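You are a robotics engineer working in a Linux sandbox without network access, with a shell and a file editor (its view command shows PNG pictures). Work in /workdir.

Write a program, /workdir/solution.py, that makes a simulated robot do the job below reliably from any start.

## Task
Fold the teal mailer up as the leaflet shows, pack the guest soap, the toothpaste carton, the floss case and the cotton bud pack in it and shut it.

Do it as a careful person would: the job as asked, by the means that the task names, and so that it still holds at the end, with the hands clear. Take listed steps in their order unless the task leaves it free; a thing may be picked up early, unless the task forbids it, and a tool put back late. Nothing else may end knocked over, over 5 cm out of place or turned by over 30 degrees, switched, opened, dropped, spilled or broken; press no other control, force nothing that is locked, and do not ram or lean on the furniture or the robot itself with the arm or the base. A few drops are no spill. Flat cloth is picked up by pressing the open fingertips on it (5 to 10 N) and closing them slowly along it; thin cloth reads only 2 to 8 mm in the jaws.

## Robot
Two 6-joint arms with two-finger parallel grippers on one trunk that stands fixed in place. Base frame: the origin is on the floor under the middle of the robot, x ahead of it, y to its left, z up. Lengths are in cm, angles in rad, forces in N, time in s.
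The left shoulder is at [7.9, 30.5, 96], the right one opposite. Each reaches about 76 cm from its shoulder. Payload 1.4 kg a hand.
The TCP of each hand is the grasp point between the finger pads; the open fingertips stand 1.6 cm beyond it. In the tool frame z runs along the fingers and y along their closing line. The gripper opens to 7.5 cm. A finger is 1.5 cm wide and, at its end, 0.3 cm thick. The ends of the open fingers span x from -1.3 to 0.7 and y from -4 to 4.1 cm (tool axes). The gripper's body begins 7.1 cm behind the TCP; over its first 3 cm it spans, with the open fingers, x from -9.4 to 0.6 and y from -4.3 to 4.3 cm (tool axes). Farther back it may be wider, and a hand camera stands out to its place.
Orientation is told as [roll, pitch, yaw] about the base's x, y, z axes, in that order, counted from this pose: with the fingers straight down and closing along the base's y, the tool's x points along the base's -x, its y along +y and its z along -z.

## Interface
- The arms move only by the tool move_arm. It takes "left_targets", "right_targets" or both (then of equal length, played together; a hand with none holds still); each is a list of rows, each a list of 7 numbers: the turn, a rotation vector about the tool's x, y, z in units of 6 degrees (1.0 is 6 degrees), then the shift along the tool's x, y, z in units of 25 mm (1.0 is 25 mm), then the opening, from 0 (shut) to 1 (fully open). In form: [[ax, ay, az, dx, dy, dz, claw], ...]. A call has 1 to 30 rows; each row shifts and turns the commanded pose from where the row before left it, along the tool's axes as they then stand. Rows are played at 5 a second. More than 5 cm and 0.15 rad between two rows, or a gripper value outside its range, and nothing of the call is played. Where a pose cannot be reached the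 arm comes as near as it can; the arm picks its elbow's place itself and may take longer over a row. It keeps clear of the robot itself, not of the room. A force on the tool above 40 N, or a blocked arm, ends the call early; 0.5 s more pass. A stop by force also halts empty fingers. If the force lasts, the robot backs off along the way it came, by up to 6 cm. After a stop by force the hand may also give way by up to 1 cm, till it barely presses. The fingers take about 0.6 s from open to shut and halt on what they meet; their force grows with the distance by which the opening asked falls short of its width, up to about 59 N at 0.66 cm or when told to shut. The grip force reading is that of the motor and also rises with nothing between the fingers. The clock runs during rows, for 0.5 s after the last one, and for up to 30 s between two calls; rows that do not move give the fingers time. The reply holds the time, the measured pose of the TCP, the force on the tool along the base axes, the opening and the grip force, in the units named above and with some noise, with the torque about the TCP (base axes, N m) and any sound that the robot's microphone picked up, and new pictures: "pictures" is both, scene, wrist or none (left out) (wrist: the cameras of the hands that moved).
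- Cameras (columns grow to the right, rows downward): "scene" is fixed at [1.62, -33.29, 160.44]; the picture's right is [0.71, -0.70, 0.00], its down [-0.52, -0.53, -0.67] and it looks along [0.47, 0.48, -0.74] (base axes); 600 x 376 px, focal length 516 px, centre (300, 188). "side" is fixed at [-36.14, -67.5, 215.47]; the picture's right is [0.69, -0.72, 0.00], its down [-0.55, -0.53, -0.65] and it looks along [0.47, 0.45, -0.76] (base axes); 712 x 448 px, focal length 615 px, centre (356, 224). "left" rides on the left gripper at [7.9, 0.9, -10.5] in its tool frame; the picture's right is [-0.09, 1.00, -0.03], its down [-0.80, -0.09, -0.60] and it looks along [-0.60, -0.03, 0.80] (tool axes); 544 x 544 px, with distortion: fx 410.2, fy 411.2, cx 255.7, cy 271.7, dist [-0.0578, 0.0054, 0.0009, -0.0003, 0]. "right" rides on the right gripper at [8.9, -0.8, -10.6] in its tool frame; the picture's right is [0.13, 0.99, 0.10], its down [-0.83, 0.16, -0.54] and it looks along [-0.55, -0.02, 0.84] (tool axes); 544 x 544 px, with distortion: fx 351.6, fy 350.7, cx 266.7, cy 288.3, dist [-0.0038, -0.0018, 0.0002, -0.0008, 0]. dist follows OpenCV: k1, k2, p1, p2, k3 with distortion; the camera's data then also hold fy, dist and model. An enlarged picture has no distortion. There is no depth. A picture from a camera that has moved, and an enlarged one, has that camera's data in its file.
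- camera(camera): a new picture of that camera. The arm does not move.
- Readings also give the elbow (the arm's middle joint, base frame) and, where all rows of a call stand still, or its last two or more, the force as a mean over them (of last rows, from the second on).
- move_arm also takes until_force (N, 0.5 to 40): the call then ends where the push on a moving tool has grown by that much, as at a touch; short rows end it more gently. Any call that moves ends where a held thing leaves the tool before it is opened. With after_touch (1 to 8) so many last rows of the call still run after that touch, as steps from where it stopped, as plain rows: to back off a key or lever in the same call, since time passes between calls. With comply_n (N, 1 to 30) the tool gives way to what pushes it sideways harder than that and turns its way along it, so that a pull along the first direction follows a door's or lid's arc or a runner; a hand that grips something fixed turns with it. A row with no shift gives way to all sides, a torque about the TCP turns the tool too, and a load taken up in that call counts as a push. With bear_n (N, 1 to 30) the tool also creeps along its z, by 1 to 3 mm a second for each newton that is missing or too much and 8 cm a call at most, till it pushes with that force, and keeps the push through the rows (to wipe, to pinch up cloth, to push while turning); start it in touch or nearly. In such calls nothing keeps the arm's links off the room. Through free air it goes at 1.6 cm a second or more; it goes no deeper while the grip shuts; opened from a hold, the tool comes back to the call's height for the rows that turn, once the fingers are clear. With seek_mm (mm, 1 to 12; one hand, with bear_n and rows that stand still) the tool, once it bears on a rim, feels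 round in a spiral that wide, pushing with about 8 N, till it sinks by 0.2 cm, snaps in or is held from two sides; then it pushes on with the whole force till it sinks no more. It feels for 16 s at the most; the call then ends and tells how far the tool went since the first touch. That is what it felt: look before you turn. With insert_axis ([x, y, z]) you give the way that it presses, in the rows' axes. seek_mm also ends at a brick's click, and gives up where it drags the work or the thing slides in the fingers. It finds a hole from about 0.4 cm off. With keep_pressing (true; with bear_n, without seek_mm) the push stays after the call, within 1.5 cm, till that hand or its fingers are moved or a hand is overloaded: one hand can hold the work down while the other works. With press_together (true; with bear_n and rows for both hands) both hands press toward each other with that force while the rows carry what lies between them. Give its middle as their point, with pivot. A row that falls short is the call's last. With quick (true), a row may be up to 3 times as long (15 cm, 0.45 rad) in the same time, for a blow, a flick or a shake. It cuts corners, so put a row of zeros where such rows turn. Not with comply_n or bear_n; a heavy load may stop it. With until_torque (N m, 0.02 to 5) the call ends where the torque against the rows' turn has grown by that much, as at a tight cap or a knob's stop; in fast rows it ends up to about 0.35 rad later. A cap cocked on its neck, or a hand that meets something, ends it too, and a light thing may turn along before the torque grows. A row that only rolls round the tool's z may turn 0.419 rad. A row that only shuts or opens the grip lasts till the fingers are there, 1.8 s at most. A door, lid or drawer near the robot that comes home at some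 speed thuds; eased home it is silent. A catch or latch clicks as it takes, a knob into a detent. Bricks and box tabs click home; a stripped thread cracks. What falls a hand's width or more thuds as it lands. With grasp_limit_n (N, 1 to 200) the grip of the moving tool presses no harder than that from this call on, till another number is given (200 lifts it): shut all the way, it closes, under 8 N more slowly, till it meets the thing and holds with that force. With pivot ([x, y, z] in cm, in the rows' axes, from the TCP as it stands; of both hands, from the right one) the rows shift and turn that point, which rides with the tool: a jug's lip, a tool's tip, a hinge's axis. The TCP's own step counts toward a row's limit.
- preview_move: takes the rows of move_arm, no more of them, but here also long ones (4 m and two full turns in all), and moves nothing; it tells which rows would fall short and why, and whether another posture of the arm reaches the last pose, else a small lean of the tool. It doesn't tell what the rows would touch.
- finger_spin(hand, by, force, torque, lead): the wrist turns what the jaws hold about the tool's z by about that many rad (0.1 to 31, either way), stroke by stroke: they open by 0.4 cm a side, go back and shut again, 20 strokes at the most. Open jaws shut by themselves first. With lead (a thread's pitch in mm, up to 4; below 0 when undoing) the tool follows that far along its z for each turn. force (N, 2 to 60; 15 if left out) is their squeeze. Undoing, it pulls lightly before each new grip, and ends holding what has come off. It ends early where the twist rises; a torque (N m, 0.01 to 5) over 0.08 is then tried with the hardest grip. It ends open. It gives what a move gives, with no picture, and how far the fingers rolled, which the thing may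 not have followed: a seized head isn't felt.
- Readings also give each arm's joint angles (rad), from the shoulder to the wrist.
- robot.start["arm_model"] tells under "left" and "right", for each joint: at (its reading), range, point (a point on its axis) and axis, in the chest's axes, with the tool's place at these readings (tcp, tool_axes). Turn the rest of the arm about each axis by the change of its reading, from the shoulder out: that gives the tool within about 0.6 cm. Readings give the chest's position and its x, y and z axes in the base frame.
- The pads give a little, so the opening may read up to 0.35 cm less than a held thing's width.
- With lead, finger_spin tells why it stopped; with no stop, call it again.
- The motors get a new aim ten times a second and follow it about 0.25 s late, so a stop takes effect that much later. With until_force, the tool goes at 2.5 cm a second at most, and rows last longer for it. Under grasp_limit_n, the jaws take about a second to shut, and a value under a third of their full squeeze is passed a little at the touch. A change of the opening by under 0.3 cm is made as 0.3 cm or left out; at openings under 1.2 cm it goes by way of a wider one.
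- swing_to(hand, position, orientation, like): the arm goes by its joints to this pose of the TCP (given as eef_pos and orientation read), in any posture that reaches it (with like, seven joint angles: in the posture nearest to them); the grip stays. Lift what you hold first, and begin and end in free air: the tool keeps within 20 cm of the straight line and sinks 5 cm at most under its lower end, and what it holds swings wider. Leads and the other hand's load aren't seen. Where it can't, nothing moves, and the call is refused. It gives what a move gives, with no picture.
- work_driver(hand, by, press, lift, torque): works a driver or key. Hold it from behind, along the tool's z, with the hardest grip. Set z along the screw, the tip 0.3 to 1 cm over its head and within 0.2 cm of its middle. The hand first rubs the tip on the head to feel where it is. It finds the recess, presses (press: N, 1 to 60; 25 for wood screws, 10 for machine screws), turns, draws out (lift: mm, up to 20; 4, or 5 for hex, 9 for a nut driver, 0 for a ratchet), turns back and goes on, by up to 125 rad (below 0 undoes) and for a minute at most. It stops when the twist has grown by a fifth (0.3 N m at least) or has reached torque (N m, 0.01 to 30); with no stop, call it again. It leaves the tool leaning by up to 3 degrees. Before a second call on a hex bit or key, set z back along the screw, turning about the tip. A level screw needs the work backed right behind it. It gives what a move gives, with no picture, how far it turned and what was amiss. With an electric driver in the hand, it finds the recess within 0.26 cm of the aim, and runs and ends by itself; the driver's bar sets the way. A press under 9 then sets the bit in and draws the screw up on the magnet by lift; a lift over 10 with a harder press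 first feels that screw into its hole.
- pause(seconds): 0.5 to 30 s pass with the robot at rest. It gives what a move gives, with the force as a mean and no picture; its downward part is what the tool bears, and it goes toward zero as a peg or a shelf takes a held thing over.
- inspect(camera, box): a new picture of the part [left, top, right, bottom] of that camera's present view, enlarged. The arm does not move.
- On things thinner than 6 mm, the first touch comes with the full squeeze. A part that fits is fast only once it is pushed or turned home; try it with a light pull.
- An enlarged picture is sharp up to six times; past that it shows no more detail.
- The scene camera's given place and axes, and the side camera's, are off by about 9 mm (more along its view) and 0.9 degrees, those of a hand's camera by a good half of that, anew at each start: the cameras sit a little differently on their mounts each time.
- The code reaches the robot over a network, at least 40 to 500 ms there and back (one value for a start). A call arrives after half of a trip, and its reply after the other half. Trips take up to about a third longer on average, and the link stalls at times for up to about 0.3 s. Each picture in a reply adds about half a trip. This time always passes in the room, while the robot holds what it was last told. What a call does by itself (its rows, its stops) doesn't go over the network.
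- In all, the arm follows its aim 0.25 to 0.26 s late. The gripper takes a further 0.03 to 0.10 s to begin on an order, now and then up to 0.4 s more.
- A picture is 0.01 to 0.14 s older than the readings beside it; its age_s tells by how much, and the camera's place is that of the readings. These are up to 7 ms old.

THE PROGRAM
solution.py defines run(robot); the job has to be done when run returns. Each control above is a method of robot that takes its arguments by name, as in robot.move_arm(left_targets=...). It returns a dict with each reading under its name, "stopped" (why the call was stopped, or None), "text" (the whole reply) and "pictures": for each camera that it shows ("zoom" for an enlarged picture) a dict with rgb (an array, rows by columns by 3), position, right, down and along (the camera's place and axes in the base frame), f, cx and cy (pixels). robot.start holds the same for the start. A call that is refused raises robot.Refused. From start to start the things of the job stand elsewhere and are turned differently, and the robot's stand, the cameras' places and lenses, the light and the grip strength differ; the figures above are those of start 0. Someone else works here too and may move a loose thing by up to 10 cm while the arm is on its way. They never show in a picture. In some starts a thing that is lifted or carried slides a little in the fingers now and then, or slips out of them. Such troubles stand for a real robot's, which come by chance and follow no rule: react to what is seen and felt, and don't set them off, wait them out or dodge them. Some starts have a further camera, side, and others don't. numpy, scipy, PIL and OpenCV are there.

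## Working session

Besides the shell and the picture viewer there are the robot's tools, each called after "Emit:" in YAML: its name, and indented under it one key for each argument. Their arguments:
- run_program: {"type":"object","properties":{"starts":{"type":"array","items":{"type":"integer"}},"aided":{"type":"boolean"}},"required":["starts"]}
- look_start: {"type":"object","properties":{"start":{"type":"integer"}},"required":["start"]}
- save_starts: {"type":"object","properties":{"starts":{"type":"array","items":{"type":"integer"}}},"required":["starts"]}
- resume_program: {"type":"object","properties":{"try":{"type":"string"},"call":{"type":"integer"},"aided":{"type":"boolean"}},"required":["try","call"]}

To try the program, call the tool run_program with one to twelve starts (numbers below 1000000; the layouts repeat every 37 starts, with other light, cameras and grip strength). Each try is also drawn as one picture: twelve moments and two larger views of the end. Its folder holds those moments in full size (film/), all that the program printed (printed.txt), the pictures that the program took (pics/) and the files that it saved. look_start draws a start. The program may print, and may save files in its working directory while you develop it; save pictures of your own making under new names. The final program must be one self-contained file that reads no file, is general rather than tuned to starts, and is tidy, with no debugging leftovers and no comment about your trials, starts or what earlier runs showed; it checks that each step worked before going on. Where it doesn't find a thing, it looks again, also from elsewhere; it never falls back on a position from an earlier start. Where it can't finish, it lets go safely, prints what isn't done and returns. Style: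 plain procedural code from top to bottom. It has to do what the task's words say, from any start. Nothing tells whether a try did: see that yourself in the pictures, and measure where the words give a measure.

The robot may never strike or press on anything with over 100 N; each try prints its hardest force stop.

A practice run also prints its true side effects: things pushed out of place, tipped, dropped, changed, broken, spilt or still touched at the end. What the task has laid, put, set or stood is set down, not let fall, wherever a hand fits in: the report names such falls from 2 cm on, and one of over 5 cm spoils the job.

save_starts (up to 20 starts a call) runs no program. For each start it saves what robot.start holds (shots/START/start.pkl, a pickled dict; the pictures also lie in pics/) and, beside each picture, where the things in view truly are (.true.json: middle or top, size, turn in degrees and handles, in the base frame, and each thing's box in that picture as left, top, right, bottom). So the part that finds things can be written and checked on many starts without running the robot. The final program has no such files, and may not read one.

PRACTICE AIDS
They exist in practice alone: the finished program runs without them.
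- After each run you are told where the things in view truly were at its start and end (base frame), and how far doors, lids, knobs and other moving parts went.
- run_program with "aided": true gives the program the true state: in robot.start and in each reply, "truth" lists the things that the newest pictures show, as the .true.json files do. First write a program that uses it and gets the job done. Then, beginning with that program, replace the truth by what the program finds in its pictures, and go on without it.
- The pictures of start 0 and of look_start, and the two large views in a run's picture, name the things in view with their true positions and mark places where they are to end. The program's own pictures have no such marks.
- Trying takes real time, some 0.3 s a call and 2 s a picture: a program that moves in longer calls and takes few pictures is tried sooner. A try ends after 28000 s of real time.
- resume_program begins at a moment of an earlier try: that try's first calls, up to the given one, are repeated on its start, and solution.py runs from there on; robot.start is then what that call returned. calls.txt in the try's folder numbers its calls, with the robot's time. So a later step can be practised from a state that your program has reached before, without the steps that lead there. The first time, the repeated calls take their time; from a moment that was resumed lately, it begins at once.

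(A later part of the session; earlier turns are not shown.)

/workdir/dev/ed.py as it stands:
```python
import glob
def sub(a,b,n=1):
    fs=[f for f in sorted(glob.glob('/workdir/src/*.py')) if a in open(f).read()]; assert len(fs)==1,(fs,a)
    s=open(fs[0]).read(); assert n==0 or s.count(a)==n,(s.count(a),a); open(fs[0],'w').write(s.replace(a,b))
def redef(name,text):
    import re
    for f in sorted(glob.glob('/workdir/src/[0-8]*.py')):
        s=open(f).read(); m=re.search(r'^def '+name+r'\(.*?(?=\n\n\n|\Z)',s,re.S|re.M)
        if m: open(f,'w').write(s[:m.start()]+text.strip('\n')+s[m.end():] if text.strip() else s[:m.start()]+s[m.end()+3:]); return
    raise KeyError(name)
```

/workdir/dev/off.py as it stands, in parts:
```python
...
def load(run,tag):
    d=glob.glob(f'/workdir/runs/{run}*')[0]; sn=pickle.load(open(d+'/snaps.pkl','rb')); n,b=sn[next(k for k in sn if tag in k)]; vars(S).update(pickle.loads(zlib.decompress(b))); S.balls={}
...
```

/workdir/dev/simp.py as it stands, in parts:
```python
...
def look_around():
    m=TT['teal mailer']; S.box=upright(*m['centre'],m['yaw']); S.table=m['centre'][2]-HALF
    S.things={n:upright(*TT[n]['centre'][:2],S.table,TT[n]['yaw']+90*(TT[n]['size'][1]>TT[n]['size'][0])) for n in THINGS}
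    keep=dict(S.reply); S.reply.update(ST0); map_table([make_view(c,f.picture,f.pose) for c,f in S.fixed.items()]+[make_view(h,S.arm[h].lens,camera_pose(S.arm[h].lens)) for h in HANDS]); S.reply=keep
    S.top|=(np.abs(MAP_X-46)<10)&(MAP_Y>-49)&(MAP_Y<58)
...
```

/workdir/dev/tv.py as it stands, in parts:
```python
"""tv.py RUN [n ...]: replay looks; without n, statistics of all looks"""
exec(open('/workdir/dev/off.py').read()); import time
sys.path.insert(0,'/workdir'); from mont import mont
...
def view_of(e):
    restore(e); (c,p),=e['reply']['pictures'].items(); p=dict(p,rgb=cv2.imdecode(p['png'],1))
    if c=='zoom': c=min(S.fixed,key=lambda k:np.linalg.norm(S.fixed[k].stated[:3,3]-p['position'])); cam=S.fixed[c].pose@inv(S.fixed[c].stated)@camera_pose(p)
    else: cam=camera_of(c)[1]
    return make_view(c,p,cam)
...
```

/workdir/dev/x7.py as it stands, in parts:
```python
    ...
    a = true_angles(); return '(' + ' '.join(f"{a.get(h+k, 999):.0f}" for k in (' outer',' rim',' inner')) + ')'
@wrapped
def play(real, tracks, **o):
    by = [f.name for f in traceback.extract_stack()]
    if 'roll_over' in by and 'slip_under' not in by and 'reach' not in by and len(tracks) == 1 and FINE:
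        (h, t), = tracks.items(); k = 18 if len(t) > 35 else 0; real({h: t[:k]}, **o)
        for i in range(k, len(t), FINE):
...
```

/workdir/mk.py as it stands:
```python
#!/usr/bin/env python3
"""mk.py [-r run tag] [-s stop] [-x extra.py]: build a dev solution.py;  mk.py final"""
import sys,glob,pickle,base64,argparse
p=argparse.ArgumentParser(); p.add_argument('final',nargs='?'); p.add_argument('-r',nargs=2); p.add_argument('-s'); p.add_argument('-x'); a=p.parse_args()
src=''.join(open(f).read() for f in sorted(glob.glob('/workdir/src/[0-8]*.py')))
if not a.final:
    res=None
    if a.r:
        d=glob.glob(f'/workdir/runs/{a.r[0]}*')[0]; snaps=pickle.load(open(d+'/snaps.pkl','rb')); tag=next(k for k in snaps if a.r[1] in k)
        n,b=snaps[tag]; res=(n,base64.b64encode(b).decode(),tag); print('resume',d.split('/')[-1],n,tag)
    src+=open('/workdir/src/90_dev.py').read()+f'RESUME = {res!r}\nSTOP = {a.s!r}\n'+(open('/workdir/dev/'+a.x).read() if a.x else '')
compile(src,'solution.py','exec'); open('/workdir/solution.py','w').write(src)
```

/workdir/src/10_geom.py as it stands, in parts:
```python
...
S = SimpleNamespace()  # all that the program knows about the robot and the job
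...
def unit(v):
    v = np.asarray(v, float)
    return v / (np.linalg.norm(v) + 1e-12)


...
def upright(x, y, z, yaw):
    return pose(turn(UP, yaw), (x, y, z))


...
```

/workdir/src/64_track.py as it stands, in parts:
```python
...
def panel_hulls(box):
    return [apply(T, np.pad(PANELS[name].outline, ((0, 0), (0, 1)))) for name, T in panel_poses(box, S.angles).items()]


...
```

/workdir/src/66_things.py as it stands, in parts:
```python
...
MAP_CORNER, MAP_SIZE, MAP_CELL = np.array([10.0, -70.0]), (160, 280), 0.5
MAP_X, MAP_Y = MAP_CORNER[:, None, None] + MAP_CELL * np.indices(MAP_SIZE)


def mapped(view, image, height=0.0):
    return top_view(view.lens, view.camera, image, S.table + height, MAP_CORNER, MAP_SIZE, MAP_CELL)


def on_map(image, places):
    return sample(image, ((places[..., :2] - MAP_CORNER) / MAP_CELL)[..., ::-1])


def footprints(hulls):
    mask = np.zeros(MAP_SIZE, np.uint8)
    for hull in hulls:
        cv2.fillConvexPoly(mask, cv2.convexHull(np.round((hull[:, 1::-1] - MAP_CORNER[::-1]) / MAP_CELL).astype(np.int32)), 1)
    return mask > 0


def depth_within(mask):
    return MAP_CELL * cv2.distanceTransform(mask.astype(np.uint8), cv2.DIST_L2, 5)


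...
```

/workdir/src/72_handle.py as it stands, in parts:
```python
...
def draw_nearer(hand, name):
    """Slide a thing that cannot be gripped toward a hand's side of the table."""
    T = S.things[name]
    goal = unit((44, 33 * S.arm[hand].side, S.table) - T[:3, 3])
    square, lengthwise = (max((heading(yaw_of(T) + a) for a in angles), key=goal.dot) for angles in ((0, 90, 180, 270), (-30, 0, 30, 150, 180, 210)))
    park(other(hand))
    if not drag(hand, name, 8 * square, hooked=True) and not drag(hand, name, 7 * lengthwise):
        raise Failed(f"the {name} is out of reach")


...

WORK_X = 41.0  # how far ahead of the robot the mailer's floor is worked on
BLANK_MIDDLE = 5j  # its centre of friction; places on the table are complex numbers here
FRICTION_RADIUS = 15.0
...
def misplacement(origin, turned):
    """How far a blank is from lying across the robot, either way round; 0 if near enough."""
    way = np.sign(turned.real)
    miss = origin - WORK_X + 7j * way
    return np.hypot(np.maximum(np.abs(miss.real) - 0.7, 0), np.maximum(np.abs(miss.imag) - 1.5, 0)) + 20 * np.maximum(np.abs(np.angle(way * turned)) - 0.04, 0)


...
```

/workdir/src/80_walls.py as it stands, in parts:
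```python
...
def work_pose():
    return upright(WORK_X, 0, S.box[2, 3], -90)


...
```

View /workdir/m.png

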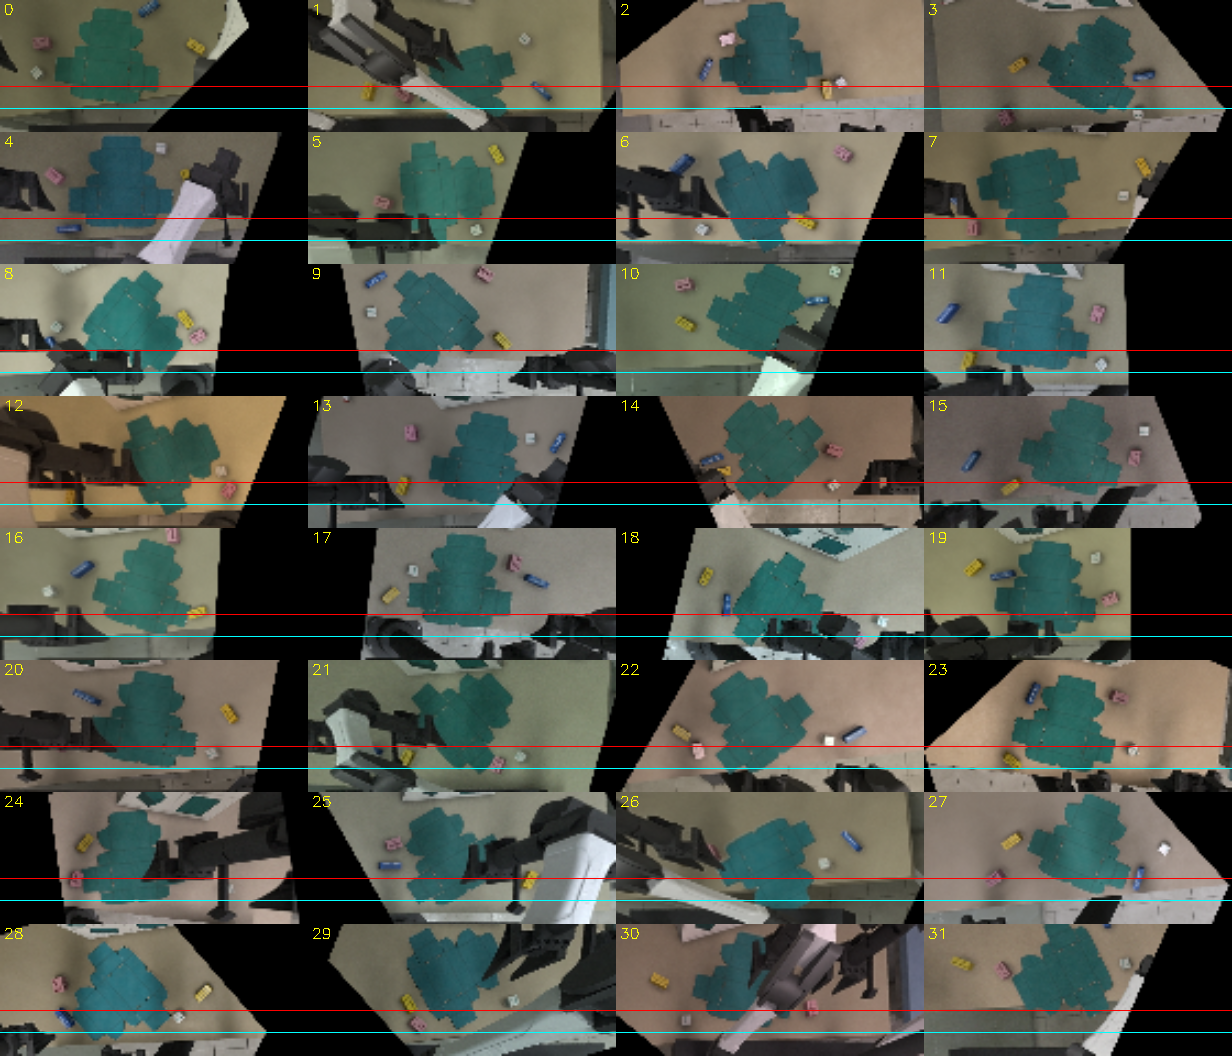

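```bash
cd /workdir && cp solution.py old/solution_104.py && head -c 1500 dev/cs.py; echo ....; head -c 1300 dev/tv2.py; ./mk.py -s 'aside#1'
```

```text
"""colour statistics of things in saved starts and logs"""
exec(open('/workdir/dev/tv.py').read().split("if __name")[0])
def true_things(e):
    out={}
    for x in e['reply'].get('truth') or []:
        if x['name'] in THINGS and not x.get('tilt'):
            c=np.array(x['centre'])+S.gauge; out[x['name']]=upright(c[0],c[1],c[2]-THINGS[x['name']][2]/2,x['yaw']+90*(x['size'][1]>x['size'][0]))
    return out
if __name__=='__main__':
  rows=[]
  for d in sorted(glob.glob('/workdir/runs/07[36]_*')):
    L=pickle.load(open(d+'/log.pkl','rb')); s=int(d.split('start')[1]); cnt=0
    for e in L:
        if 'state' not in e or not ('find_things' in e['by'] or 'sight_thing' in e['by']): continue
        cnt+='find_things' in e['by']
        if cnt>16 and 'find_things' in e['by']: continue
        v=view_of(e); F=np.dstack([v.red,v.blue,v.light]); tone=S.table_tone.get(v.name)
        regions={n:cover(v.lens,v.camera,[corners_of(n,T,-0.5)[:4]],0) for n,T in true_things(e).items()}
        if not S.latched: regions['teal']=cover(v.lens,v.camera,panel_hulls(S.box),0)
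        for n,m in regions.items():
            m=m&(v.blocked==0)
            if m.sum()>25: rows.append((s,v.name,n,e['n'],'sight' if 'find_things' not in e['by'] else 'find',np.median(F[m],0),tone))
        if v.name in HANDS: rows.append((s,v.name,'grey',e['n'],'',np.median(F[470:520,200:330].reshape(-1,3),0),tone))
  pickle.dump(rows,open('/tmp/cs.pkl','wb'))
....
"""tv2.py GLOB: replay all looks with right 'before' angles; print bad ones"""
exec(open('/workdir/dev/tv.py').read().split("if __name")[0])
from multiprocessing import Pool
def one(d):
    global take_view
    L=pickle.load(open(d+'/log.pkl','rb')); out=[]; prev={}; n=0
    for e in L:
        if 'look' not in e: continue
        k=e['look']; views=[]
        for x in L:
            if k['first']<=x['n']<=e['n'] and 'state' in x:
                v=view_of(x); take_view=lambda *a: v; views.append(mailer_view(v.name))
        DEV.truth={t['name']:t for x in L if k['first']<=x['n']<=e['n'] for t in x['reply'].get('truth') or []}; true=true_angles()
        q,box,ang=interpret(views,{a:prev.get(a,0) for a in k['folded'] or {}},k['options'].get('moved',0)); prev=k['angles']; n+=1
        bad={a:f'{ang[a]:.0f}({k["angles"][a]:.0f})/{v:.0f}' for a,v in true.items() if max(abs(v-ang[a]),abs(v-k['angles'][a]))>7 and 'inner' not in a and 'rim' not in a and not ('ear' in a and abs(v-ang[a])<12)}
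        if bad or q<0.33: out.append(f"{d.split('/')[-1]} {e['n']} {e['by'].split('>')[1]} {''.join(v.name[:2] for v in views)} q{q:.2f} {brief(bad)}")
    return out
with Pool(6) as p:
    for o in p.map(one,sorted(glob.glob('/workdir/runs/'+sys.argv[1]))): print('\n'.join(o))
```

Emit:
run_program:
  starts: [31,68,105,63]
  aided: true

```text
start 31: the program ran to its end; ended at 160 s after 62 calls; force stops 0; side effects: none; picture: runs/105_start31/film.png
truly, at the start (base frame, cm): teal mailer middle [52.1, -0.6, 74.2], turned 26.0 degrees; guest soap middle [50.0, 31.8, 75.0], turned -146.0 degrees; teal mailer inside top [51.9, -0.2, 74.3], turned 26.0 degrees; toothpaste carton middle [74.2, -15.4, 75.0], turned -4.0 degrees; floss case middle [53.3, -23.0, 74.9], turned 15.0 degrees; cotton bud pack middle [53.2, 50.0, 74.9], turned 68.0 degrees; teal mailer tuck flap middle [40.7, 23.0, 74.2], turned to -0.0 degrees (shut 90.0, open 0.0); teal mailer left front ear middle [44.5, -14.0, 74.2], turned to -0.0 degrees (shut 90.0, open 0.0)
truly, at the end (base frame, cm): teal mailer middle [52.1, -0.6, 74.2], turned 26.0 degrees; guest soap middle [50.0, 31.8, 75.0], turned -146.0 degrees; teal mailer inside top [51.9, -0.2, 74.3], turned 26.0 degrees; toothpaste carton middle [74.2, -15.4, 75.0], turned -4.0 degrees; floss case middle [53.3, -23.0, 74.9], turned 15.0 degrees; cotton bud pack middle [53.2, 50.0, 74.9], turned 68.0 degrees; teal mailer tuck flap middle [40.7, 23.0, 74.2], turned to -0.0 degrees (shut 90.0, open 0.0)
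truly, parts that move: teal mailer tuck flap turns from 90 (shut) to 0 (open) degrees: -0 at the start, -0 to -0 on the way, -0 at the end; teal mailer left front ear turns from 90 (shut) to 0 (open) degrees: -0 at the start, -0 to -0 on the way, -0 at the end; teal mailer left lid wing turns from 90 (shut) to 0 (open) degrees: 0 at the start, 0 to 0 on the way, 0 at the end; teal mailer lid turns from 90 (shut) to 0 (open) degrees: -0 at the start, -0 to -0 on the way, -0 at the end; teal mailer left back ear turns from 90 (shut) to 0 (open) degrees: 0 at the start, 0 to 0 on the way, 0 at the end; teal mailer back wall turns from 90 (shut) to 0 (open) degrees: -0 at the start, -0 to -0 on the way, -0 at the end; teal mailer left outer wall turns from 90 (shut) to 0 (open) degrees: -0 at the start, -0 to -0 on the way, -0 at the end; teal mailer left wall top turns from 90 (shut) to 0 (open) degrees: -0 at the start, -0 to -0 on the way, -0 at the end
calls 62 pics 30 real 90 retries []

start 68: the program ran to its end; ended at 134 s after 63 calls; force stops 0; side effects: none; picture: runs/105_start68/film.png
truly, at the start (base frame, cm): teal mailer middle [52.1, -0.6, 74.2], turned 26.0 degrees; guest soap middle [50.0, 31.8, 75.0], turned -146.0 degrees; teal mailer inside top [51.9, -0.2, 74.3], turned 26.0 degrees; toothpaste carton middle [74.2, -15.4, 75.0], turned -4.0 degrees; floss case middle [53.3, -23.0, 74.9], turned 15.0 degrees; cotton bud pack middle [53.2, 50.0, 74.9], turned 68.0 degrees; teal mailer tuck flap middle [40.7, 23.0, 74.2], turned to -0.0 degrees (shut 90.0, open 0.0); teal mailer left front ear middle [44.5, -14.0, 74.2], turned to -0.0 degrees (shut 90.0, open 0.0); teal mailer left inner wall middle [34.0, -9.3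, 74.2], turned to -0.0 degrees (shut 90.0, open 0.0); teal mailer left wall top middle [36.9, -7.9, 74.2], turned to -0.0 degrees (shut 90.0, open 0.0)
truly, at the end (base frame, cm): teal mailer middle [52.1, -0.6, 74.2], turned 26.0 degrees; guest soap middle [50.0, 31.8, 75.0], turned -146.0 degrees; teal mailer inside top [51.9, -0.2, 74.3], turned 26.0 degrees; toothpaste carton middle [74.2, -15.4, 75.0], turned -4.0 degrees; floss case middle [53.3, -23.0, 74.9], turned 15.0 degrees; cotton bud pack middle [53.2, 50.0, 74.9], turned 68.0 degrees; teal mailer tuck flap middle [40.7, 23.0, 74.2], turned to -0.0 degrees (shut 90.0, open 0.0)
truly, parts that move: teal mailer tuck flap turns from 90 (shut) to 0 (open) degrees: -0 at the start, -0 to -0 on the way, -0 at the end; teal mailer left front ear turns from 90 (shut) to 0 (open) degrees: -0 at the start, -0 to -0 on the way, -0 at the end; teal mailer left inner wall turns from 90 (shut) to 0 (open) degrees: -0 at the start, -0 to -0 on the way, -0 at the end; teal mailer left wall top turns from 90 (shut) to 0 (open) degrees: -0 at the start, -0 to -0 on the way, -0 at the end; teal mailer left lid wing turns from 90 (shut) to 0 (open) degrees: 0 at the start, 0 to 0 on the way, 0 at the end; teal mailer lid turns from 90 (shut) to 0 (open) degrees: -0 at the start, -0 to -0 on the way, -0 at the end; teal mailer left back ear turns from 90 (shut) to 0 (open) degrees: 0 at the start, 0 to 0 on the way, 0 at the end; teal mailer back wall turns from 90 (shut) to 0 (open) degrees: -0 at the start, -0 to -0 on the way, -0 at the end
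calls 63 pics 30 real 82 retries []

start 105: the program ran to its end; ended at 141 s after 63 calls; force stops 0; side effects: none; picture: runs/105_start105/film.png
truly, at the start (base frame, cm): teal mailer middle [52.1, -0.6, 74.2], turned 26.0 degrees; guest soap middle [50.0, 31.8, 75.0], turned -146.0 degrees; teal mailer inside top [51.9, -0.2, 74.3], turned 26.0 degrees; toothpaste carton middle [74.2, -15.4, 75.0], turned -4.0 degrees; floss case middle [53.3, -23.0, 74.9], turned 15.0 degrees; cotton bud pack middle [53.2, 50.0, 74.9], turned 68.0 degrees; teal mailer tuck flap middle [40.7, 23.0, 74.2], turned to -0.0 degrees (shut 90.0, open 0.0); teal mailer left front ear middle [44.5, -14.0, 74.2], turned to -0.0 degrees (shut 90.0, open 0.0); teal mailer left inner wall middle [34.0, -9.3, 74.2], turned to -0.0 degrees (shut 90.0, open 0.0); teal mailer left wall top middle [36.9, -7.9, 74.2], turned to -0.0 degrees (shut 90.0, open 0.0)
truly, at the end (base frame, cm): teal mailer middle [52.1, -0.6, 74.2], turned 26.0 degrees; guest soap middle [50.0, 31.8, 75.0], turned -146.0 degrees; teal mailer inside top [51.9, -0.2, 74.3], turned 26.0 degrees; toothpaste carton middle [74.2, -15.4, 75.0], turned -4.0 degrees; floss case middle [53.3, -23.0, 74.9], turned 15.0 degrees; cotton bud pack middle [53.2, 50.0, 74.9], turned 68.0 degrees; teal mailer tuck flap middle [40.7, 23.0, 74.2], turned to -0.0 degrees (shut 90.0, open 0.0)
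truly, parts that move: teal mailer tuck flap turns from 90 (shut) to 0 (open) degrees: -0 at the start, -0 to -0 on the way, -0 at the end; teal mailer left front ear turns from 90 (shut) to 0 (open) degrees: -0 at the start, -0 to -0 on the way, -0 at the end; teal mailer left inner wall turns from 90 (shut) to 0 (open) degrees: -0 at the start, -0 to -0 on the way, -0 at the end; teal mailer left wall top turns from 90 (shut) to 0 (open) degrees: -0 at the start, -0 to -0 on the way, -0 at the end; teal mailer left lid wing turns from 90 (shut) to 0 (open) degrees: 0 at the start, 0 to 0 on the way, 0 at the end; teal mailer lid turns from 90 (shut) to 0 (open) degrees: -0 at the start, -0 to -0 on the way, -0 at the end; teal mailer left back ear turns from 90 (shut) to 0 (open) degrees: 0 at the start, 0 to 0 on the way, 0 at the end; teal mailer back wall turns from 90 (shut) to 0 (open) degrees: -0 at the start, -0 to -0 on the way, -0 at the end
calls 63 pics 30 real 82 retries []

start 63: the program ran to its end; ended at 132 s after 63 calls; force stops 0; side effects: none; picture: runs/105_start63/film.png
truly, at the start (base frame, cm): teal mailer middle [46.2, 2.8, 74.1], turned 117.0 degrees; guest soap middle [45.9, 26.4, 74.9], turned -155.0 degrees; teal mailer inside top [45.9, 2.7, 74.2], turned 117.0 degrees; toothpaste carton middle [51.0, -37.5, 74.9], turned -138.0 degrees; floss case middle [40.9, -25.2, 74.8], turned 96.0 degrees; cotton bud pack middle [44.4, 38.6, 74.8], turned 137.0 degrees; teal mailer right wall top middle [38.6, 17.8, 74.1], turned to 0.0 degrees (shut 90.0, open 0.0); teal mailer right outer wall middle [40.2, 14.8, 74.1], turned to 0.0 degrees (shut 90.0, open 0.0); teal mailer right inner wall middle [37.1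, 20.8, 74.1], turned to 0.0 degrees (shut 90.0, open 0.0); teal mailer right back ear middle [32.7, 10.1, 74.1], turned to 0.0 degrees (shut 90.0, open 0.0); teal mailer right front ear middle [48.4, 18.1, 74.1], turned to -0.0 degrees (shut 90.0, open 0.0); teal mailer right lid wing middle [25.1, 5.0, 74.1], turned to 0.0 degrees (shut 90.0, open 0.0); teal mailer back wall middle [38.2, -1.2, 74.1], turned to -0.0 degrees (shut 90.0, open 0.0); teal mailer front wall middle [54.2, 6.9, 74.1], turned to 0.0 degrees (shut 90.0, open 0.0); teal mailer lid middle [30.4, -5.2, 74.1], turned to -0.0 degrees (shut 90.0, open 0.0); teal mailer tuck flap middle [22.9, -9.0, 74.1], turned to -0.0 degrees (shut 90.0, open 0.0)
truly, at the end (base frame, cm): teal mailer middle [46.2, 2.8, 74.1], turned 117.0 degrees; guest soap middle [45.9, 26.4, 74.9], turned -155.0 degrees; teal mailer inside top [45.9, 2.7, 74.2], turned 117.0 degrees; toothpaste carton middle [51.0, -37.5, 74.9], turned -138.0 degrees; floss case middle [40.9, -25.2, 74.8], turned 96.0 degrees; cotton bud pack middle [44.4, 38.6, 74.8], turned 137.0 degrees; teal mailer right inner wall middle [37.1, 20.8, 74.1], turned to 0.0 degrees (shut 90.0, open 0.0); teal mailer left lid wing middle [35.5, -15.5, 74.1], turned to 0.0 degrees (shut 90.0, open 0.0)
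truly, parts that move: teal mailer right wall top turns from 90 (shut) to 0 (open) degrees: 0 at the start, 0 to 0 on the way, 0 at the end; teal mailer right outer wall turns from 90 (shut) to 0 (open) degrees: 0 at the start, 0 to 0 on the way, 0 at the end; teal mailer right inner wall turns from 90 (shut) to 0 (open) degrees: 0 at the start, 0 to 0 on the way, 0 at the end; teal mailer right back ear turns from 90 (shut) to 0 (open) degrees: 0 at the start, 0 to 0 on the way, 0 at the end; teal mailer right front ear turns from 90 (shut) to 0 (open) degrees: -0 at the start, -0 to -0 on the way, -0 at the end; teal mailer right lid wing turns from 90 (shut) to 0 (open) degrees: 0 at the start, 0 to 0 on the way, 0 at the end; teal mailer back wall turns from 90 (shut) to 0 (open) degrees: -0 at the start, -0 to -0 on the way, -0 at the end; teal mailer front wall turns from 90 (shut) to 0 (open) degrees: 0 at the start, 0 to 0 on the way, 0 at the end
calls 63 pics 30 real 79 retries []
```

```bash
cd /workdir && cat > dev/edge1.py <<'E'
"""cache mapped find_things views"""
exec(open('/workdir/dev/tv.py').read().split("if __name")[0])
from multiprocessing import Pool
def one(d):
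    L=pickle.load(open(d+'/log.pkl','rb')); views=[]
    for e in L:
        if 'set_aside' in e['by'] or e['n']>75: break
        if 'state' in e and 'find_things' in e['by']:
            v=view_of(e); views.append({k:np.float16(mapped(v,np.float32(im))) for k,im in dict(red=v.red,blue=v.blue,light=v.light,teal=v.teal,free=1-v.blocked).items()}|{'name':v.name})
    return int(d.split('start')[1]),views,S.box
with Pool(6) as p: R=p.map(one,[d for g in ('087*','095*','102*','103*','105*') for d in sorted(glob.glob('/workdir/runs/'+g))])
pickle.dump(R,open('/tmp/edge.pkl','wb')); print(len(R))
E
python3 dev/edge1.py
cat > dev/edge2.py <<'E'
exec(open('/workdir/dev/off.py').read())
R=pickle.load(open('/tmp/edge.pkl','rb')); out={}; tiles={}
for s,views,box in R:
    steps=0; count=0
    for v in views:
        red,blue,light,teal,free=(np.float32(v[k]) for k in ('red','blue','light','teal','free'))
        seen=cv2.erode(np.float32((free>0.99)&(teal<0.2)),np.ones((5,3),np.uint8))
        tone=np.dstack([red/0.05,blue/0.05,light/0.25])
        far,near=np.roll(tone,-1,0),np.roll(tone,1,0)
        bare=np.roll((np.hypot(red,blue)<0.085)&(light>-0.7),-1,0)
        steps=steps+seen*bare*np.minimum(1,((far-near)**2).sum(2)); count=count+seen
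    m=steps/(count+1)
    y=np.arange(-50,50.1,0.5); lines=[(x,k) for x in np.arange(13,46,0.5) for k in np.arange(-0.16,0.161,0.01)]
    sc=np.array([on_map(m,np.c_[x+k*y,y]).mean() for x,k in lines]); x,k=lines[sc.argmax()]
    far=np.array([abs(a-x)>3 and abs(a-x)>40*abs(b-k) for a,b in lines]); 
    out.setdefault(s%37,[]).append(f'{x:.1f},{k:.2f} {sc.max():.2f}/{sc[far].max():.2f}')
    im=cv2.cvtColor(np.uint8(255*m),cv2.COLOR_GRAY2BGR); cv2.line(im,(0,int((x-70*k-10)*2)),(20,int((x-60*k-10)*2)),(0,0,255)); im=im[:90][::-1,::-1].copy(); cv2.putText(im,str(s),(3,14),0,0.5,(0,255,255),1); tiles[s%37]=im
for l in sorted(out): print(l,' | '.join(out[l]))
T=[tiles[l] for l in sorted(tiles)]; T+=[0*T[0]]*(-len(T)%4)
cv2.imwrite('/workdir/m.png',np.vstack([np.hstack(T[i:i+4]) for i in range(0,len(T),4)]))
E
python3 dev/edge2.py
```

```text
52
0 29.5,-0.12 0.60/0.18 | 30.0,-0.11 0.61/0.29
1 25.0,0.00 0.52/0.16 | 25.0,0.00 0.47/0.15 | 25.0,0.00 0.52/0.15
2 27.0,-0.08 0.70/0.20 | 27.0,-0.08 0.68/0.23
3 19.5,-0.07 0.53/0.15 | 19.5,-0.06 0.21/0.20
4 28.5,-0.07 0.73/0.20 | 28.5,-0.07 0.76/0.21 | 28.5,-0.07 0.76/0.14
5 26.0,0.05 0.55/0.13 | 26.0,0.05 0.56/0.13 | 25.5,0.05 0.64/0.18
6 25.5,0.01 0.63/0.16 | 25.5,0.01 0.63/0.16 | 25.5,0.01 0.63/0.16
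7 29.5,-0.11 0.59/0.14 | 29.5,-0.12 0.63/0.13 | 29.5,-0.11 0.63/0.17
8 26.5,-0.06 0.63/0.25 | 26.5,-0.06 0.62/0.20 | 26.5,-0.06 0.56/0.23
9 33.0,0.05 0.52/0.17 | 33.5,0.05 0.58/0.19
10 30.5,-0.04 0.67/0.16 | 30.5,-0.04 0.68/0.16 | 30.5,-0.03 0.65/0.14
11 22.5,-0.01 0.65/0.17 | 22.5,-0.01 0.65/0.16 | 22.5,0.00 0.55/0.23
12 21.5,-0.06 0.53/0.16 | 21.5,-0.06 0.51/0.17 | 21.5,-0.06 0.46/0.19
13 21.5,-0.05 0.52/0.18 | 21.5,-0.05 0.52/0.20
14 27.0,0.00 0.71/0.20 | 26.5,0.00 0.71/0.15
15 30.5,-0.11 0.60/0.16 | 30.5,-0.11 0.60/0.14
16 27.0,-0.08 0.62/0.26 | 27.0,-0.08 0.63/0.28
17 29.5,0.11 0.50/0.14 | 29.5,0.11 0.53/0.18
18 21.5,0.10 0.53/0.14 | 21.5,0.09 0.53/0.13
19 21.5,0.00 0.51/0.16
26 30.5,-0.08 0.50/0.20
31 35.5,-0.06 0.46/0.19 | 36.0,-0.05 0.48/0.17 | 35.5,-0.06 0.45/0.21
```

```bash
cd /workdir && cat > dev/edge3.py <<'E'
exec(open('/workdir/dev/off.py').read())
from multiprocessing import Pool
R=pickle.load(open('/tmp/edge.pkl','rb'))
y=np.arange(-50,50.1,1); lines=np.array([(x,k) for x in np.arange(13,46,0.5) for k in np.arange(-0.2,0.201,0.01)])
def trial(p):
    c,l,usebare,side=p; res=[]
    for s,views,box in R:
        steps=0; count=0
        for v in views:
            red,blue,light,teal,free=(np.float32(v[k]) for k in ('red','blue','light','teal','free'))
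            seen=cv2.erode(np.float32((free>0.99)&(teal<0.2)),np.ones((5,3),np.uint8))
            tone=np.dstack([red/c,blue/c,light/l])
            far,near=np.roll(tone,-1,0),np.roll(tone,1,0)
            bare=np.roll((np.hypot(red,blue)<usebare)&(light>-0.7),-1,0)
            steps=steps+seen*bare*np.minimum(1,((far-near)**2).sum(2)); count=count+seen
        m=steps/(count+1); m=m-side*np.roll(m,-4,0)
        sc=on_map(m,np.dstack([lines[:,:1]+lines[:,1:]*y,np.tile(y,(len(lines),1))])).mean(1); x,k=lines[sc.argmax()]
        far=(abs(lines[:,0]-x)>3)&(abs(lines[:,0]-x)>40*abs(lines[:,1]-k))
        res.append((round(float(sc.max()/sc[far].max()),1),s,float(x)))
    return p,sorted(res)[:3]
with Pool(6) as P:
    for r in P.map(trial,[(c,l,b,s) for c,l in ((0.05,0.25),(0.03,0.15),(0.08,0.15)) for b in (0.085,0.2) for s in (0,1)]): print(r)
E
python3 dev/edge3.py
```

```text
((0.05, 0.25, 0.085, 0), [(1.0, 114, 19.5), (2.1, 111, 30.0), (2.2, 68, 35.5)])
((0.05, 0.25, 0.085, 1), [(1.0, 114, 19.0), (2.1, 122, 22.5), (2.7, 87, 21.5)])
((0.05, 0.25, 0.2, 0), [(1.0, 114, 24.5), (1.3, 31, 36.0), (1.4, 121, 30.5)])
((0.05, 0.25, 0.2, 1), [(1.2, 114, 24.5), (1.4, 31, 36.0), (1.4, 121, 30.5)])
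((0.03, 0.15, 0.085, 0), [(1.2, 114, 24.5), (1.7, 123, 21.5), (1.8, 68, 35.5)])
((0.03, 0.15, 0.085, 1), [(1.8, 114, 24.5), (1.8, 122, 22.5), (2.0, 124, 23.5)])
((0.03, 0.15, 0.2, 0), [(1.3, 31, 36.0), (1.3, 114, 24.5), (1.4, 68, 35.5)])
((0.03, 0.15, 0.2, 1), [(1.2, 77, 20.5), (1.3, 122, 22.5), (1.5, 31, 36.0)])
((0.08, 0.15, 0.085, 0), [(1.1, 114, 19.5), (2.0, 111, 30.0), (2.1, 68, 35.5)])
((0.08, 0.15, 0.085, 1), [(1.0, 114, 24.5), (2.0, 122, 22.5), (2.1, 124, 23.5)])
((0.08, 0.15, 0.2, 0), [(1.0, 114, 24.5), (1.3, 31, 36.0), (1.4, 92, 21.5)])
((0.08, 0.15, 0.2, 1), [(1.2, 114, 24.5), (1.3, 77, 19.0), (1.4, 31, 36.0)])
```

```bash
cd /workdir && python3 - <<'E'
exec(open('dev/ed.py').read())
redef('map_table','''
def bare_table(view):
    return np.float32((np.hypot(view.red, view.blue) < 0.085) & (view.light > -0.7))


def near_edge(views):
    """The straight line at which the table's colour ends toward the robot: how far ahead it is, and its slope."""
    steps, count = np.zeros(MAP_SIZE), np.ones(MAP_SIZE)
    for view in views:
        tone = np.dstack([mapped(view, image) for image in (view.red / 0.05, view.blue / 0.05, view.light / 0.25)])
        change = np.minimum(1, ((np.roll(tone, -1, 0) - np.roll(tone, 1, 0)) ** 2).sum(2))
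        seen = cv2.erode(np.uint8(mapped(view, (1 - view.blocked) * (view.teal < 0.2)) > 0.99), np.ones((5, 3), np.uint8))
        steps += seen * change * np.roll(mapped(view, bare_table(view)), -1, 0)
        count += seen
    y, share = np.arange(-50.0, 51), steps / count
    return max(product(np.arange(13, 44, 0.5), np.linspace(-0.2, 0.2, 41)), key=lambda line: on_map(share, np.c_[line[0] + line[1] * y, y]).sum())


def map_table(views):
    """Mark where the table's top is, as far as nothing foreign stands on it, and choose how far ahead to work on it."""
    votes = sum(mapped(view, (1.5 * bare_table(view) - 0.5) * (1 - view.blocked)) for view in views)
    bare = cv2.morphologyEx(np.uint8(cv2.GaussianBlur(votes, (0, 0), 1) > 0.1), cv2.MORPH_OPEN, np.ones((7, 7), np.uint8))
    middle = (np.abs(MAP_X - 46) < 10) & (np.abs(MAP_Y) < 40)
    blank = (depth_within(~footprints(panel_hulls(S.box))) < 1.5) & (MAP_X > 33)
    top = cv2.morphologyEx(np.uint8(bare | middle | blank), cv2.MORPH_CLOSE, np.ones((23, 23), np.uint8))
    labels, (edge, slope) = cv2.connectedComponents(top)[1], near_edge(views)
    S.top = (labels == labels[middle][0]) & (MAP_X > edge + slope * MAP_Y)
    S.work_x = max(EASY_REACH, edge + EDGE_ROOM)
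''')
sub('WORK_X = 41.0  # how far ahead of the robot the mailer\'s floor is worked on\n','')
sub('origin - WORK_X','origin - S.work_x')
sub('upright(WORK_X,','upright(S.work_x,')
sub('''MAP_X, MAP_Y = MAP_CORNER[:, None, None] + MAP_CELL * np.indices(MAP_SIZE)
''','''MAP_X, MAP_Y = MAP_CORNER[:, None, None] + MAP_CELL * np.indices(MAP_SIZE)
EASY_REACH = 41.0  # how far ahead of the robot the mailer's floor is best worked on
EDGE_ROOM = 10.0  # how far the floor's middle has to stay from the table's edge
''')
sub('unit((44, 33 *','unit((S.work_x + 3, 33 *')
sub("""@wrapped
def lead(real""","""@wrapped
def near_edge(real, views):
    r = real(views); print('edge', np.round(r, 2)); return r
@wrapped
def lead(real""")
E
./mk.py && python3 - <<'E'
exec(open('/workdir/dev/tv.py').read().split("if __name")[0])
for d in ('105_start31','105_start68','103_start120','102_start114','102_start111'):
    L=pickle.load(open(f'/workdir/runs/{d}/log.pkl','rb'))
    views=[view_of(e) for e in L if e['n']<70 and 'state' in e and 'find_things' in e['by']]
    t=time.time(); map_table(views); print(d,S.work_x,S.top.sum(),round(time.time()-t,2))
E
```

```text
edge [36.   -0.05]
105_start31 46.0 29317 0.17
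edge [35.5  -0.06]
105_start68 45.5 30147 0.19
edge [33.5   0.05]
103_start120 43.5 28355 0.18
edge [19.5  -0.06]
102_start114 41.0 36346 0.18
edge [30.   -0.11]
102_start111 41.0 30331 0.2
```

```bash
cd /workdir && cat > dev/x6.py <<'E'
@wrapped
def map_table(real, views):
    real(views)
    if S.work_x == 41: S.work_x = 48.5
    print('work', S.work_x)
E
./mk.py -x x6.py
```

```text
(no output)
```

Emit:
run_program:
  starts: [31,68,105,46,63,47]
  aided: true

```text
start 31: the program ran to its end; ended at 973 s after 405 calls; force stops 0; side effects: none; picture: runs/106_start31/film.png
truly, at the start (base frame, cm): teal mailer middle [52.1, -0.6, 74.2], turned 26.0 degrees; guest soap middle [50.0, 31.8, 75.0], turned -146.0 degrees; teal mailer inside top [51.9, -0.2, 74.3], turned 26.0 degrees; toothpaste carton middle [74.2, -15.4, 75.0], turned -4.0 degrees; floss case middle [53.3, -23.0, 74.9], turned 15.0 degrees; cotton bud pack middle [53.2, 50.0, 74.9], turned 68.0 degrees; teal mailer tuck flap middle [40.7, 23.0, 74.2], turned to -0.0 degrees (shut 90.0, open 0.0); teal mailer left front ear middle [44.5, -14.0, 74.2], turned to -0.0 degrees (shut 90.0, open 0.0)
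truly, at the end (base frame, cm): teal mailer middle [46.4, 0.3, 74.2], turned -89.0 degrees; guest soap middle [41.7, 40.9, 75.0], turned -180.0 degrees; teal mailer inside top [46.8, 0.3, 74.3], turned -89.0 degrees; toothpaste carton middle [55.3, -42.4, 75.0], turned 0.0 degrees; floss case middle [44.5, -40.0, 74.9], turned 0.0 degrees; cotton bud pack middle [53.2, 50.0, 74.9], turned 68.0 degrees
truly, parts that move: teal mailer tuck flap turns from 90 (shut) to 0 (open) degrees: -0 at the start, -0 to 130.7 on the way, 72.7 at the end; teal mailer left front ear turns from 90 (shut) to 0 (open) degrees: -0 at the start, -31.6 to -0 on the way, -15.8 at the end; teal mailer left lid wing turns from 90 (shut) to 0 (open) degrees: 0 at the start, 0 to 0.1 on the way, 0.1 at the end; teal mailer lid turns from 90 (shut) to 0 (open) degrees: -0 at the start, -34 to 10.2 on the way, -15.7 at the end; teal mailer left back ear turns from 90 (shut) to 0 (open) degrees: 0 at the start, -18.3 to 0 on the way, -7.4 at the end; teal mailer back wall turns from 90 (shut) to 0 (open) degrees: -0 at the start, -0 to 142.8 on the way, 77.8 at the end; teal mailer left outer wall turns from 90 (shut) to 0 (open) degrees: -0 at the start, -0.3 to -0 on the way, 0 at the end; teal mailer left wall top turns from 90 (shut) to 0 (open) degrees: -0 at the start, -0 to -0 on the way, -0 at the end
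edge [36.   -0.05]
work 46.0
Not finished: could not fold the right back ear: the right hand cannot get to [ 55.4 -15.3  76.8]. The steps after that are not done either.
calls 405 pics 109 real 677 retries ['set the toothpaste carton aside', 'fold the right back ear', 'fold the right back ear', 'fold the right back ear']

start 68: the program ran to its end; ended at 802 s after 400 calls; force stops 0; side effects: none; picture: runs/106_start68/film.png
truly, at the start (base frame, cm): teal mailer middle [52.1, -0.6, 74.2], turned 26.0 degrees; guest soap middle [50.0, 31.8, 75.0], turned -146.0 degrees; teal mailer inside top [51.9, -0.2, 74.3], turned 26.0 degrees; toothpaste carton middle [74.2, -15.4, 75.0], turned -4.0 degrees; floss case middle [53.3, -23.0, 74.9], turned 15.0 degrees; cotton bud pack middle [53.2, 50.0, 74.9], turned 68.0 degrees; teal mailer tuck flap middle [40.7, 23.0, 74.2], turned to -0.0 degrees (shut 90.0, open 0.0); teal mailer left front ear middle [44.5, -14.0, 74.2], turned to -0.0 degrees (shut 90.0, open 0.0); teal mailer left inner wall middle [34.0, -9.3, 74.2], turned to -0.0 degrees (shut 90.0, open 0.0); teal mailer left wall top middle [36.9, -7.9, 74.2], turned to -0.0 degrees (shut 90.0, open 0.0)
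truly, at the end (base frame, cm): teal mailer middle [46.0, 0.0, 74.2], turned -89.0 degrees; guest soap middle [41.7, 41.0, 75.0], turned -179.0 degrees; teal mailer inside top [46.4, 0.0, 74.3], turned -89.0 degrees; toothpaste carton middle [55.6, -40.2, 75.0], turned 1.0 degrees; floss case middle [44.5, -40.2, 74.9], turned 1.0 degrees; cotton bud pack middle [53.2, 50.0, 74.9], turned 68.0 degrees
truly, parts that move: teal mailer tuck flap turns from 90 (shut) to 0 (open) degrees: -0 at the start, -0 to 131.1 on the way, 70.8 at the end; teal mailer left front ear turns from 90 (shut) to 0 (open) degrees: -0 at the start, -25.4 to -0 on the way, -11.9 at the end; teal mailer left inner wall turns from 90 (shut) to 0 (open) degrees: -0 at the start, -0 to -0 on the way, -0 at the end; teal mailer left wall top turns from 90 (shut) to 0 (open) degrees: -0 at the start, -0 to -0 on the way, 0 at the end; teal mailer left lid wing turns from 90 (shut) to 0 (open) degrees: 0 at the start, 0 to 0.1 on the way, 0.1 at the end; teal mailer lid turns from 90 (shut) to 0 (open) degrees: -0 at the start, -41 to 10 on the way, -19.4 at the end; teal mailer left back ear turns from 90 (shut) to 0 (open) degrees: 0 at the start, -31.7 to 0.2 on the way, -15.9 at the end; teal mailer back wall turns from 90 (shut) to 0 (open) degrees: -0 at the start, -0 to 147.8 on the way, 80.9 at the end
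edge [35.5  -0.06]
work 45.5
Not finished: could not fold the right back ear: the right hand cannot get to [ 55.3 -15.   76.9]. The steps after that are not done either.
calls 400 pics 110 real 582 retries ['set the toothpaste carton aside', 'fold the right back ear', 'fold the right back ear', 'fold the right back ear']

start 105: the program ran to its end; ended at 854 s after 398 calls; force stops 0; side effects: none; picture: runs/106_start105/film.png
truly, at the start (base frame, cm): teal mailer middle [52.1, -0.6, 74.2], turned 26.0 degrees; guest soap middle [50.0, 31.8, 75.0], turned -146.0 degrees; teal mailer inside top [51.9, -0.2, 74.3], turned 26.0 degrees; toothpaste carton middle [74.2, -15.4, 75.0], turned -4.0 degrees; floss case middle [53.3, -23.0, 74.9], turned 15.0 degrees; cotton bud pack middle [53.2, 50.0, 74.9], turned 68.0 degrees; teal mailer tuck flap middle [40.7, 23.0, 74.2], turned to -0.0 degrees (shut 90.0, open 0.0); teal mailer left front ear middle [44.5, -14.0, 74.2], turned to -0.0 degrees (shut 90.0, open 0.0); teal mailer left inner wall middle [34.0, -9.3, 74.2], turned to -0.0 degrees (shut 90.0, open 0.0); teal mailer left wall top middle [36.9, -7.9, 74.2], turned to -0.0 degrees (shut 90.0, open 0.0)
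truly, at the end (base frame, cm): teal mailer middle [45.0, 0.5, 74.2], turned -89.0 degrees; guest soap middle [41.7, 40.9, 75.0], turned 180.0 degrees; teal mailer inside top [45.4, 0.5, 74.3], turned -89.0 degrees; toothpaste carton middle [56.5, -42.4, 75.0], turned 0.0 degrees; floss case middle [44.7, -40.3, 74.9], turned 0.0 degrees; cotton bud pack middle [53.2, 50.0, 74.9], turned 68.0 degrees
truly, parts that move: teal mailer tuck flap turns from 90 (shut) to 0 (open) degrees: -0 at the start, -0 to 131.5 on the way, 67.3 at the end; teal mailer left front ear turns from 90 (shut) to 0 (open) degrees: -0 at the start, -27.9 to -0 on the way, -13.5 at the end; teal mailer left inner wall turns from 90 (shut) to 0 (open) degrees: -0 at the start, -0 to -0 on the way, -0 at the end; teal mailer left wall top turns from 90 (shut) to 0 (open) degrees: -0 at the start, -0 to -0 on the way, 0 at the end; teal mailer left lid wing turns from 90 (shut) to 0 (open) degrees: 0 at the start, 0 to 0.1 on the way, 0.1 at the end; teal mailer lid turns from 90 (shut) to 0 (open) degrees: -0 at the start, -36.9 to 10 on the way, -17.5 at the end; teal mailer left back ear turns from 90 (shut) to 0 (open) degrees: 0 at the start, -24.7 to 0.2 on the way, -11.7 at the end; teal mailer back wall turns from 90 (shut) to 0 (open) degrees: -0 at the start, -0 to 145.2 on the way, 79.9 at the end
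edge [35.5  -0.06]
work 45.5
Not finished: could not fold the right back ear: the right hand cannot get to [ 54.1 -15.1  76.9]. The steps after that are not done either.
calls 398 pics 109 real 606 retries ['set the toothpaste carton aside', 'fold the right back ear', 'fold the right back ear', 'fold the right back ear']

start 46: the simulator could not run this start; take another

start 63: the program ran to its end; ended at 875 s after 424 calls; force stops 0; side effects: none; picture: runs/106_start63/film.png
truly, at the start (base frame, cm): teal mailer middle [46.2, 2.8, 74.1], turned 117.0 degrees; guest soap middle [45.9, 26.4, 74.9], turned -155.0 degrees; teal mailer inside top [45.9, 2.7, 74.2], turned 117.0 degrees; toothpaste carton middle [51.0, -37.5, 74.9], turned -138.0 degrees; floss case middle [40.9, -25.2, 74.8], turned 96.0 degrees; cotton bud pack middle [44.4, 38.6, 74.8], turned 137.0 degrees; teal mailer right wall top middle [38.6, 17.8, 74.1], turned to 0.0 degrees (shut 90.0, open 0.0); teal mailer right outer wall middle [40.2, 14.8, 74.1], turned to 0.0 degrees (shut 90.0, open 0.0); teal mailer right inner wall middle [37.1, 20.8, 74.1], turned to 0.0 degrees (shut 90.0, open 0.0); teal mailer right back ear middle [32.7, 10.1, 74.1], turned to 0.0 degrees (shut 90.0, open 0.0); teal mailer right front ear middle [48.4, 18.1, 74.1], turned to -0.0 degrees (shut 90.0, open 0.0); teal mailer right lid wing middle [25.1, 5.0, 74.1], turned to 0.0 degrees (shut 90.0, open 0.0); teal mailer back wall middle [38.2, -1.2, 74.1], turned to -0.0 degrees (shut 90.0, open 0.0); teal mailer front wall middle [54.2, 6.9, 74.1], turned to 0.0 degrees (shut 90.0, open 0.0); teal mailer lid middle [30.4, -5.2, 74.1], turned to -0.0 degrees (shut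 90.0, open 0.0); teal mailer tuck flap middle [22.9, -9.0, 74.1], turned to -0.0 degrees (shut 90.0, open 0.0)
truly, at the end (base frame, cm): teal mailer middle [48.9, 0.2, 74.1], turned -95.0 degrees; guest soap middle [56.3, 40.5, 74.9], turned -180.0 degrees; teal mailer inside top [49.3, 0.1, 74.2], turned -95.0 degrees; toothpaste carton middle [52.2, -40.4, 74.9], turned -179.0 degrees; floss case middle [40.6, -46.7, 74.8], turned 89.0 degrees; cotton bud pack middle [42.5, 40.6, 74.8], turned -180.0 degrees
truly, parts that move: teal mailer right wall top turns from 90 (shut) to 0 (open) degrees: 0 at the start, 0 to 0 on the way, -0 at the end; teal mailer right outer wall turns from 90 (shut) to 0 (open) degrees: 0 at the start, 0 to 0.1 on the way, 0 at the end; teal mailer right inner wall turns from 90 (shut) to 0 (open) degrees: 0 at the start, 0 to 0 on the way, -0 at the end; teal mailer right back ear turns from 90 (shut) to 0 (open) degrees: 0 at the start, -37.5 to 0 on the way, -19.5 at the end; teal mailer right front ear turns from 90 (shut) to 0 (open) degrees: -0 at the start, -17.3 to -0 on the way, -6.4 at the end; teal mailer right lid wing turns from 90 (shut) to 0 (open) degrees: 0 at the start, 0 to 0.1 on the way, 0.1 at the end; teal mailer back wall turns from 90 (shut) to 0 (open) degrees: -0 at the start, -0 to 149.1 on the way, 82.3 at the end; teal mailer front wall turns from 90 (shut) to 0 (open) degrees: 0 at the start, 0 to 142.5 on the way, 84.6 at the end
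edge [30.5  -0.08]
work 48.5
Not finished: could not fold the right back ear: the right hand cannot get to [ 56.8 -15.2  76.7]. The steps after that are not done either.
calls 424 pics 113 real 650 retries ['fold the right back ear', 'fold the right back ear', 'fold the right back ear']

start 47: the program ran to its end; ended at 960 s after 433 calls; force stops 0; side effects: none; picture: runs/106_start47/film.png
truly, at the start (base frame, cm): teal mailer middle [46.2, 5.8, 75.0], turned -115.0 degrees; guest soap middle [65.4, 37.4, 75.8], turned 102.0 degrees; teal mailer inside top [46.6, 5.6, 75.1], turned -115.0 degrees; toothpaste carton middle [57.7, -21.8, 75.8], turned 95.0 degrees; floss case middle [70.6, -29.8, 75.7], turned 63.0 degrees; cotton bud pack middle [48.1, 37.0, 75.7], turned -121.0 degrees; teal mailer front wall middle [38.2, 9.6, 75.0], turned to 0.0 degrees (shut 90.0, open 0.0); teal mailer left front ear middle [43.6, 20.9, 75.0], turned to -0.0 degrees (shut 90.0, open 0.0); teal mailer right front ear middle [32.9, -1.9, 75.0], turned to -0.0 degrees (shut 90.0, open 0.0); teal mailer left outer wall middle [52.0, 17.9, 75.0], turned to -0.0 degrees (shut 90.0, open 0.0); teal mailer right outer wall middle [40.5, -6.4, 75.0], turned to -0.0 degrees (shut 90.0, open 0.0); teal mailer left wall top middle [53.4, 20.9, 75.0], turned to 0.0 degrees (shut 90.0, open 0.0); teal mailer right wall top middle [39.1, -9.4, 75.0], turned to 0.0 degrees (shut 90.0, open 0.0); teal mailer back wall middle [54.3, 1.9, 75.0], turned to -0.0 degrees (shut 90.0, open 0.0); teal mailer left inner wall middle [54.8, 23.9, 75.0], turned to 0.0 degrees (shut 90.0, open 0.0); teal mailer right inner wall middle [37.6, -12.4, 75.0], turned to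 0.0 degrees (shut 90.0, open 0.0)
truly, at the end (base frame, cm): teal mailer middle [48.3, -0.2, 75.0], turned -91.0 degrees; guest soap middle [55.8, 40.1, 75.8], turned 179.0 degrees; teal mailer inside top [48.7, -0.2, 75.1], turned -91.0 degrees; toothpaste carton middle [41.6, -41.1, 75.8], turned 179.0 degrees; floss case middle [55.8, -41.0, 75.7], turned 91.0 degrees; cotton bud pack middle [41.7, 40.0, 75.7], turned 179.0 degrees
truly, parts that move: teal mailer front wall turns from 90 (shut) to 0 (open) degrees: 0 at the start, 0 to 146.8 on the way, 87.4 at the end; teal mailer left front ear turns from 90 (shut) to 0 (open) degrees: -0 at the start, -27.9 to -0 on the way, -13.5 at the end; teal mailer right front ear turns from 90 (shut) to 0 (open) degrees: -0 at the start, -27.9 to -0 on the way, -13.5 at the end; teal mailer left outer wall turns from 90 (shut) to 0 (open) degrees: -0 at the start, -0 to -0 on the way, 0 at the end; teal mailer right outer wall turns from 90 (shut) to 0 (open) degrees: -0 at the start, -0 to 0.2 on the way, 0.2 at the end; teal mailer left wall top turns from 90 (shut) to 0 (open) degrees: 0 at the start, 0 to 0 on the way, 0 at the end; teal mailer right wall top turns from 90 (shut) to 0 (open) degrees: 0 at the start, 0 to 0 on the way, -0 at the end; teal mailer back wall turns from 90 (shut) to 0 (open) degrees: -0 at the start, -0 to 147.2 on the way, 81.2 at the end
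edge [30.5  -0.04]
work 48.5
Not finished: could not fold the right back ear: the right hand cannot get to [ 58.  -15.   77.2]. The steps after that are not done either.
calls 433 pics 115 real 698 retries ['set the guest soap aside', 'fold the right back ear', 'fold the right back ear', 'fold the right back ear']
```

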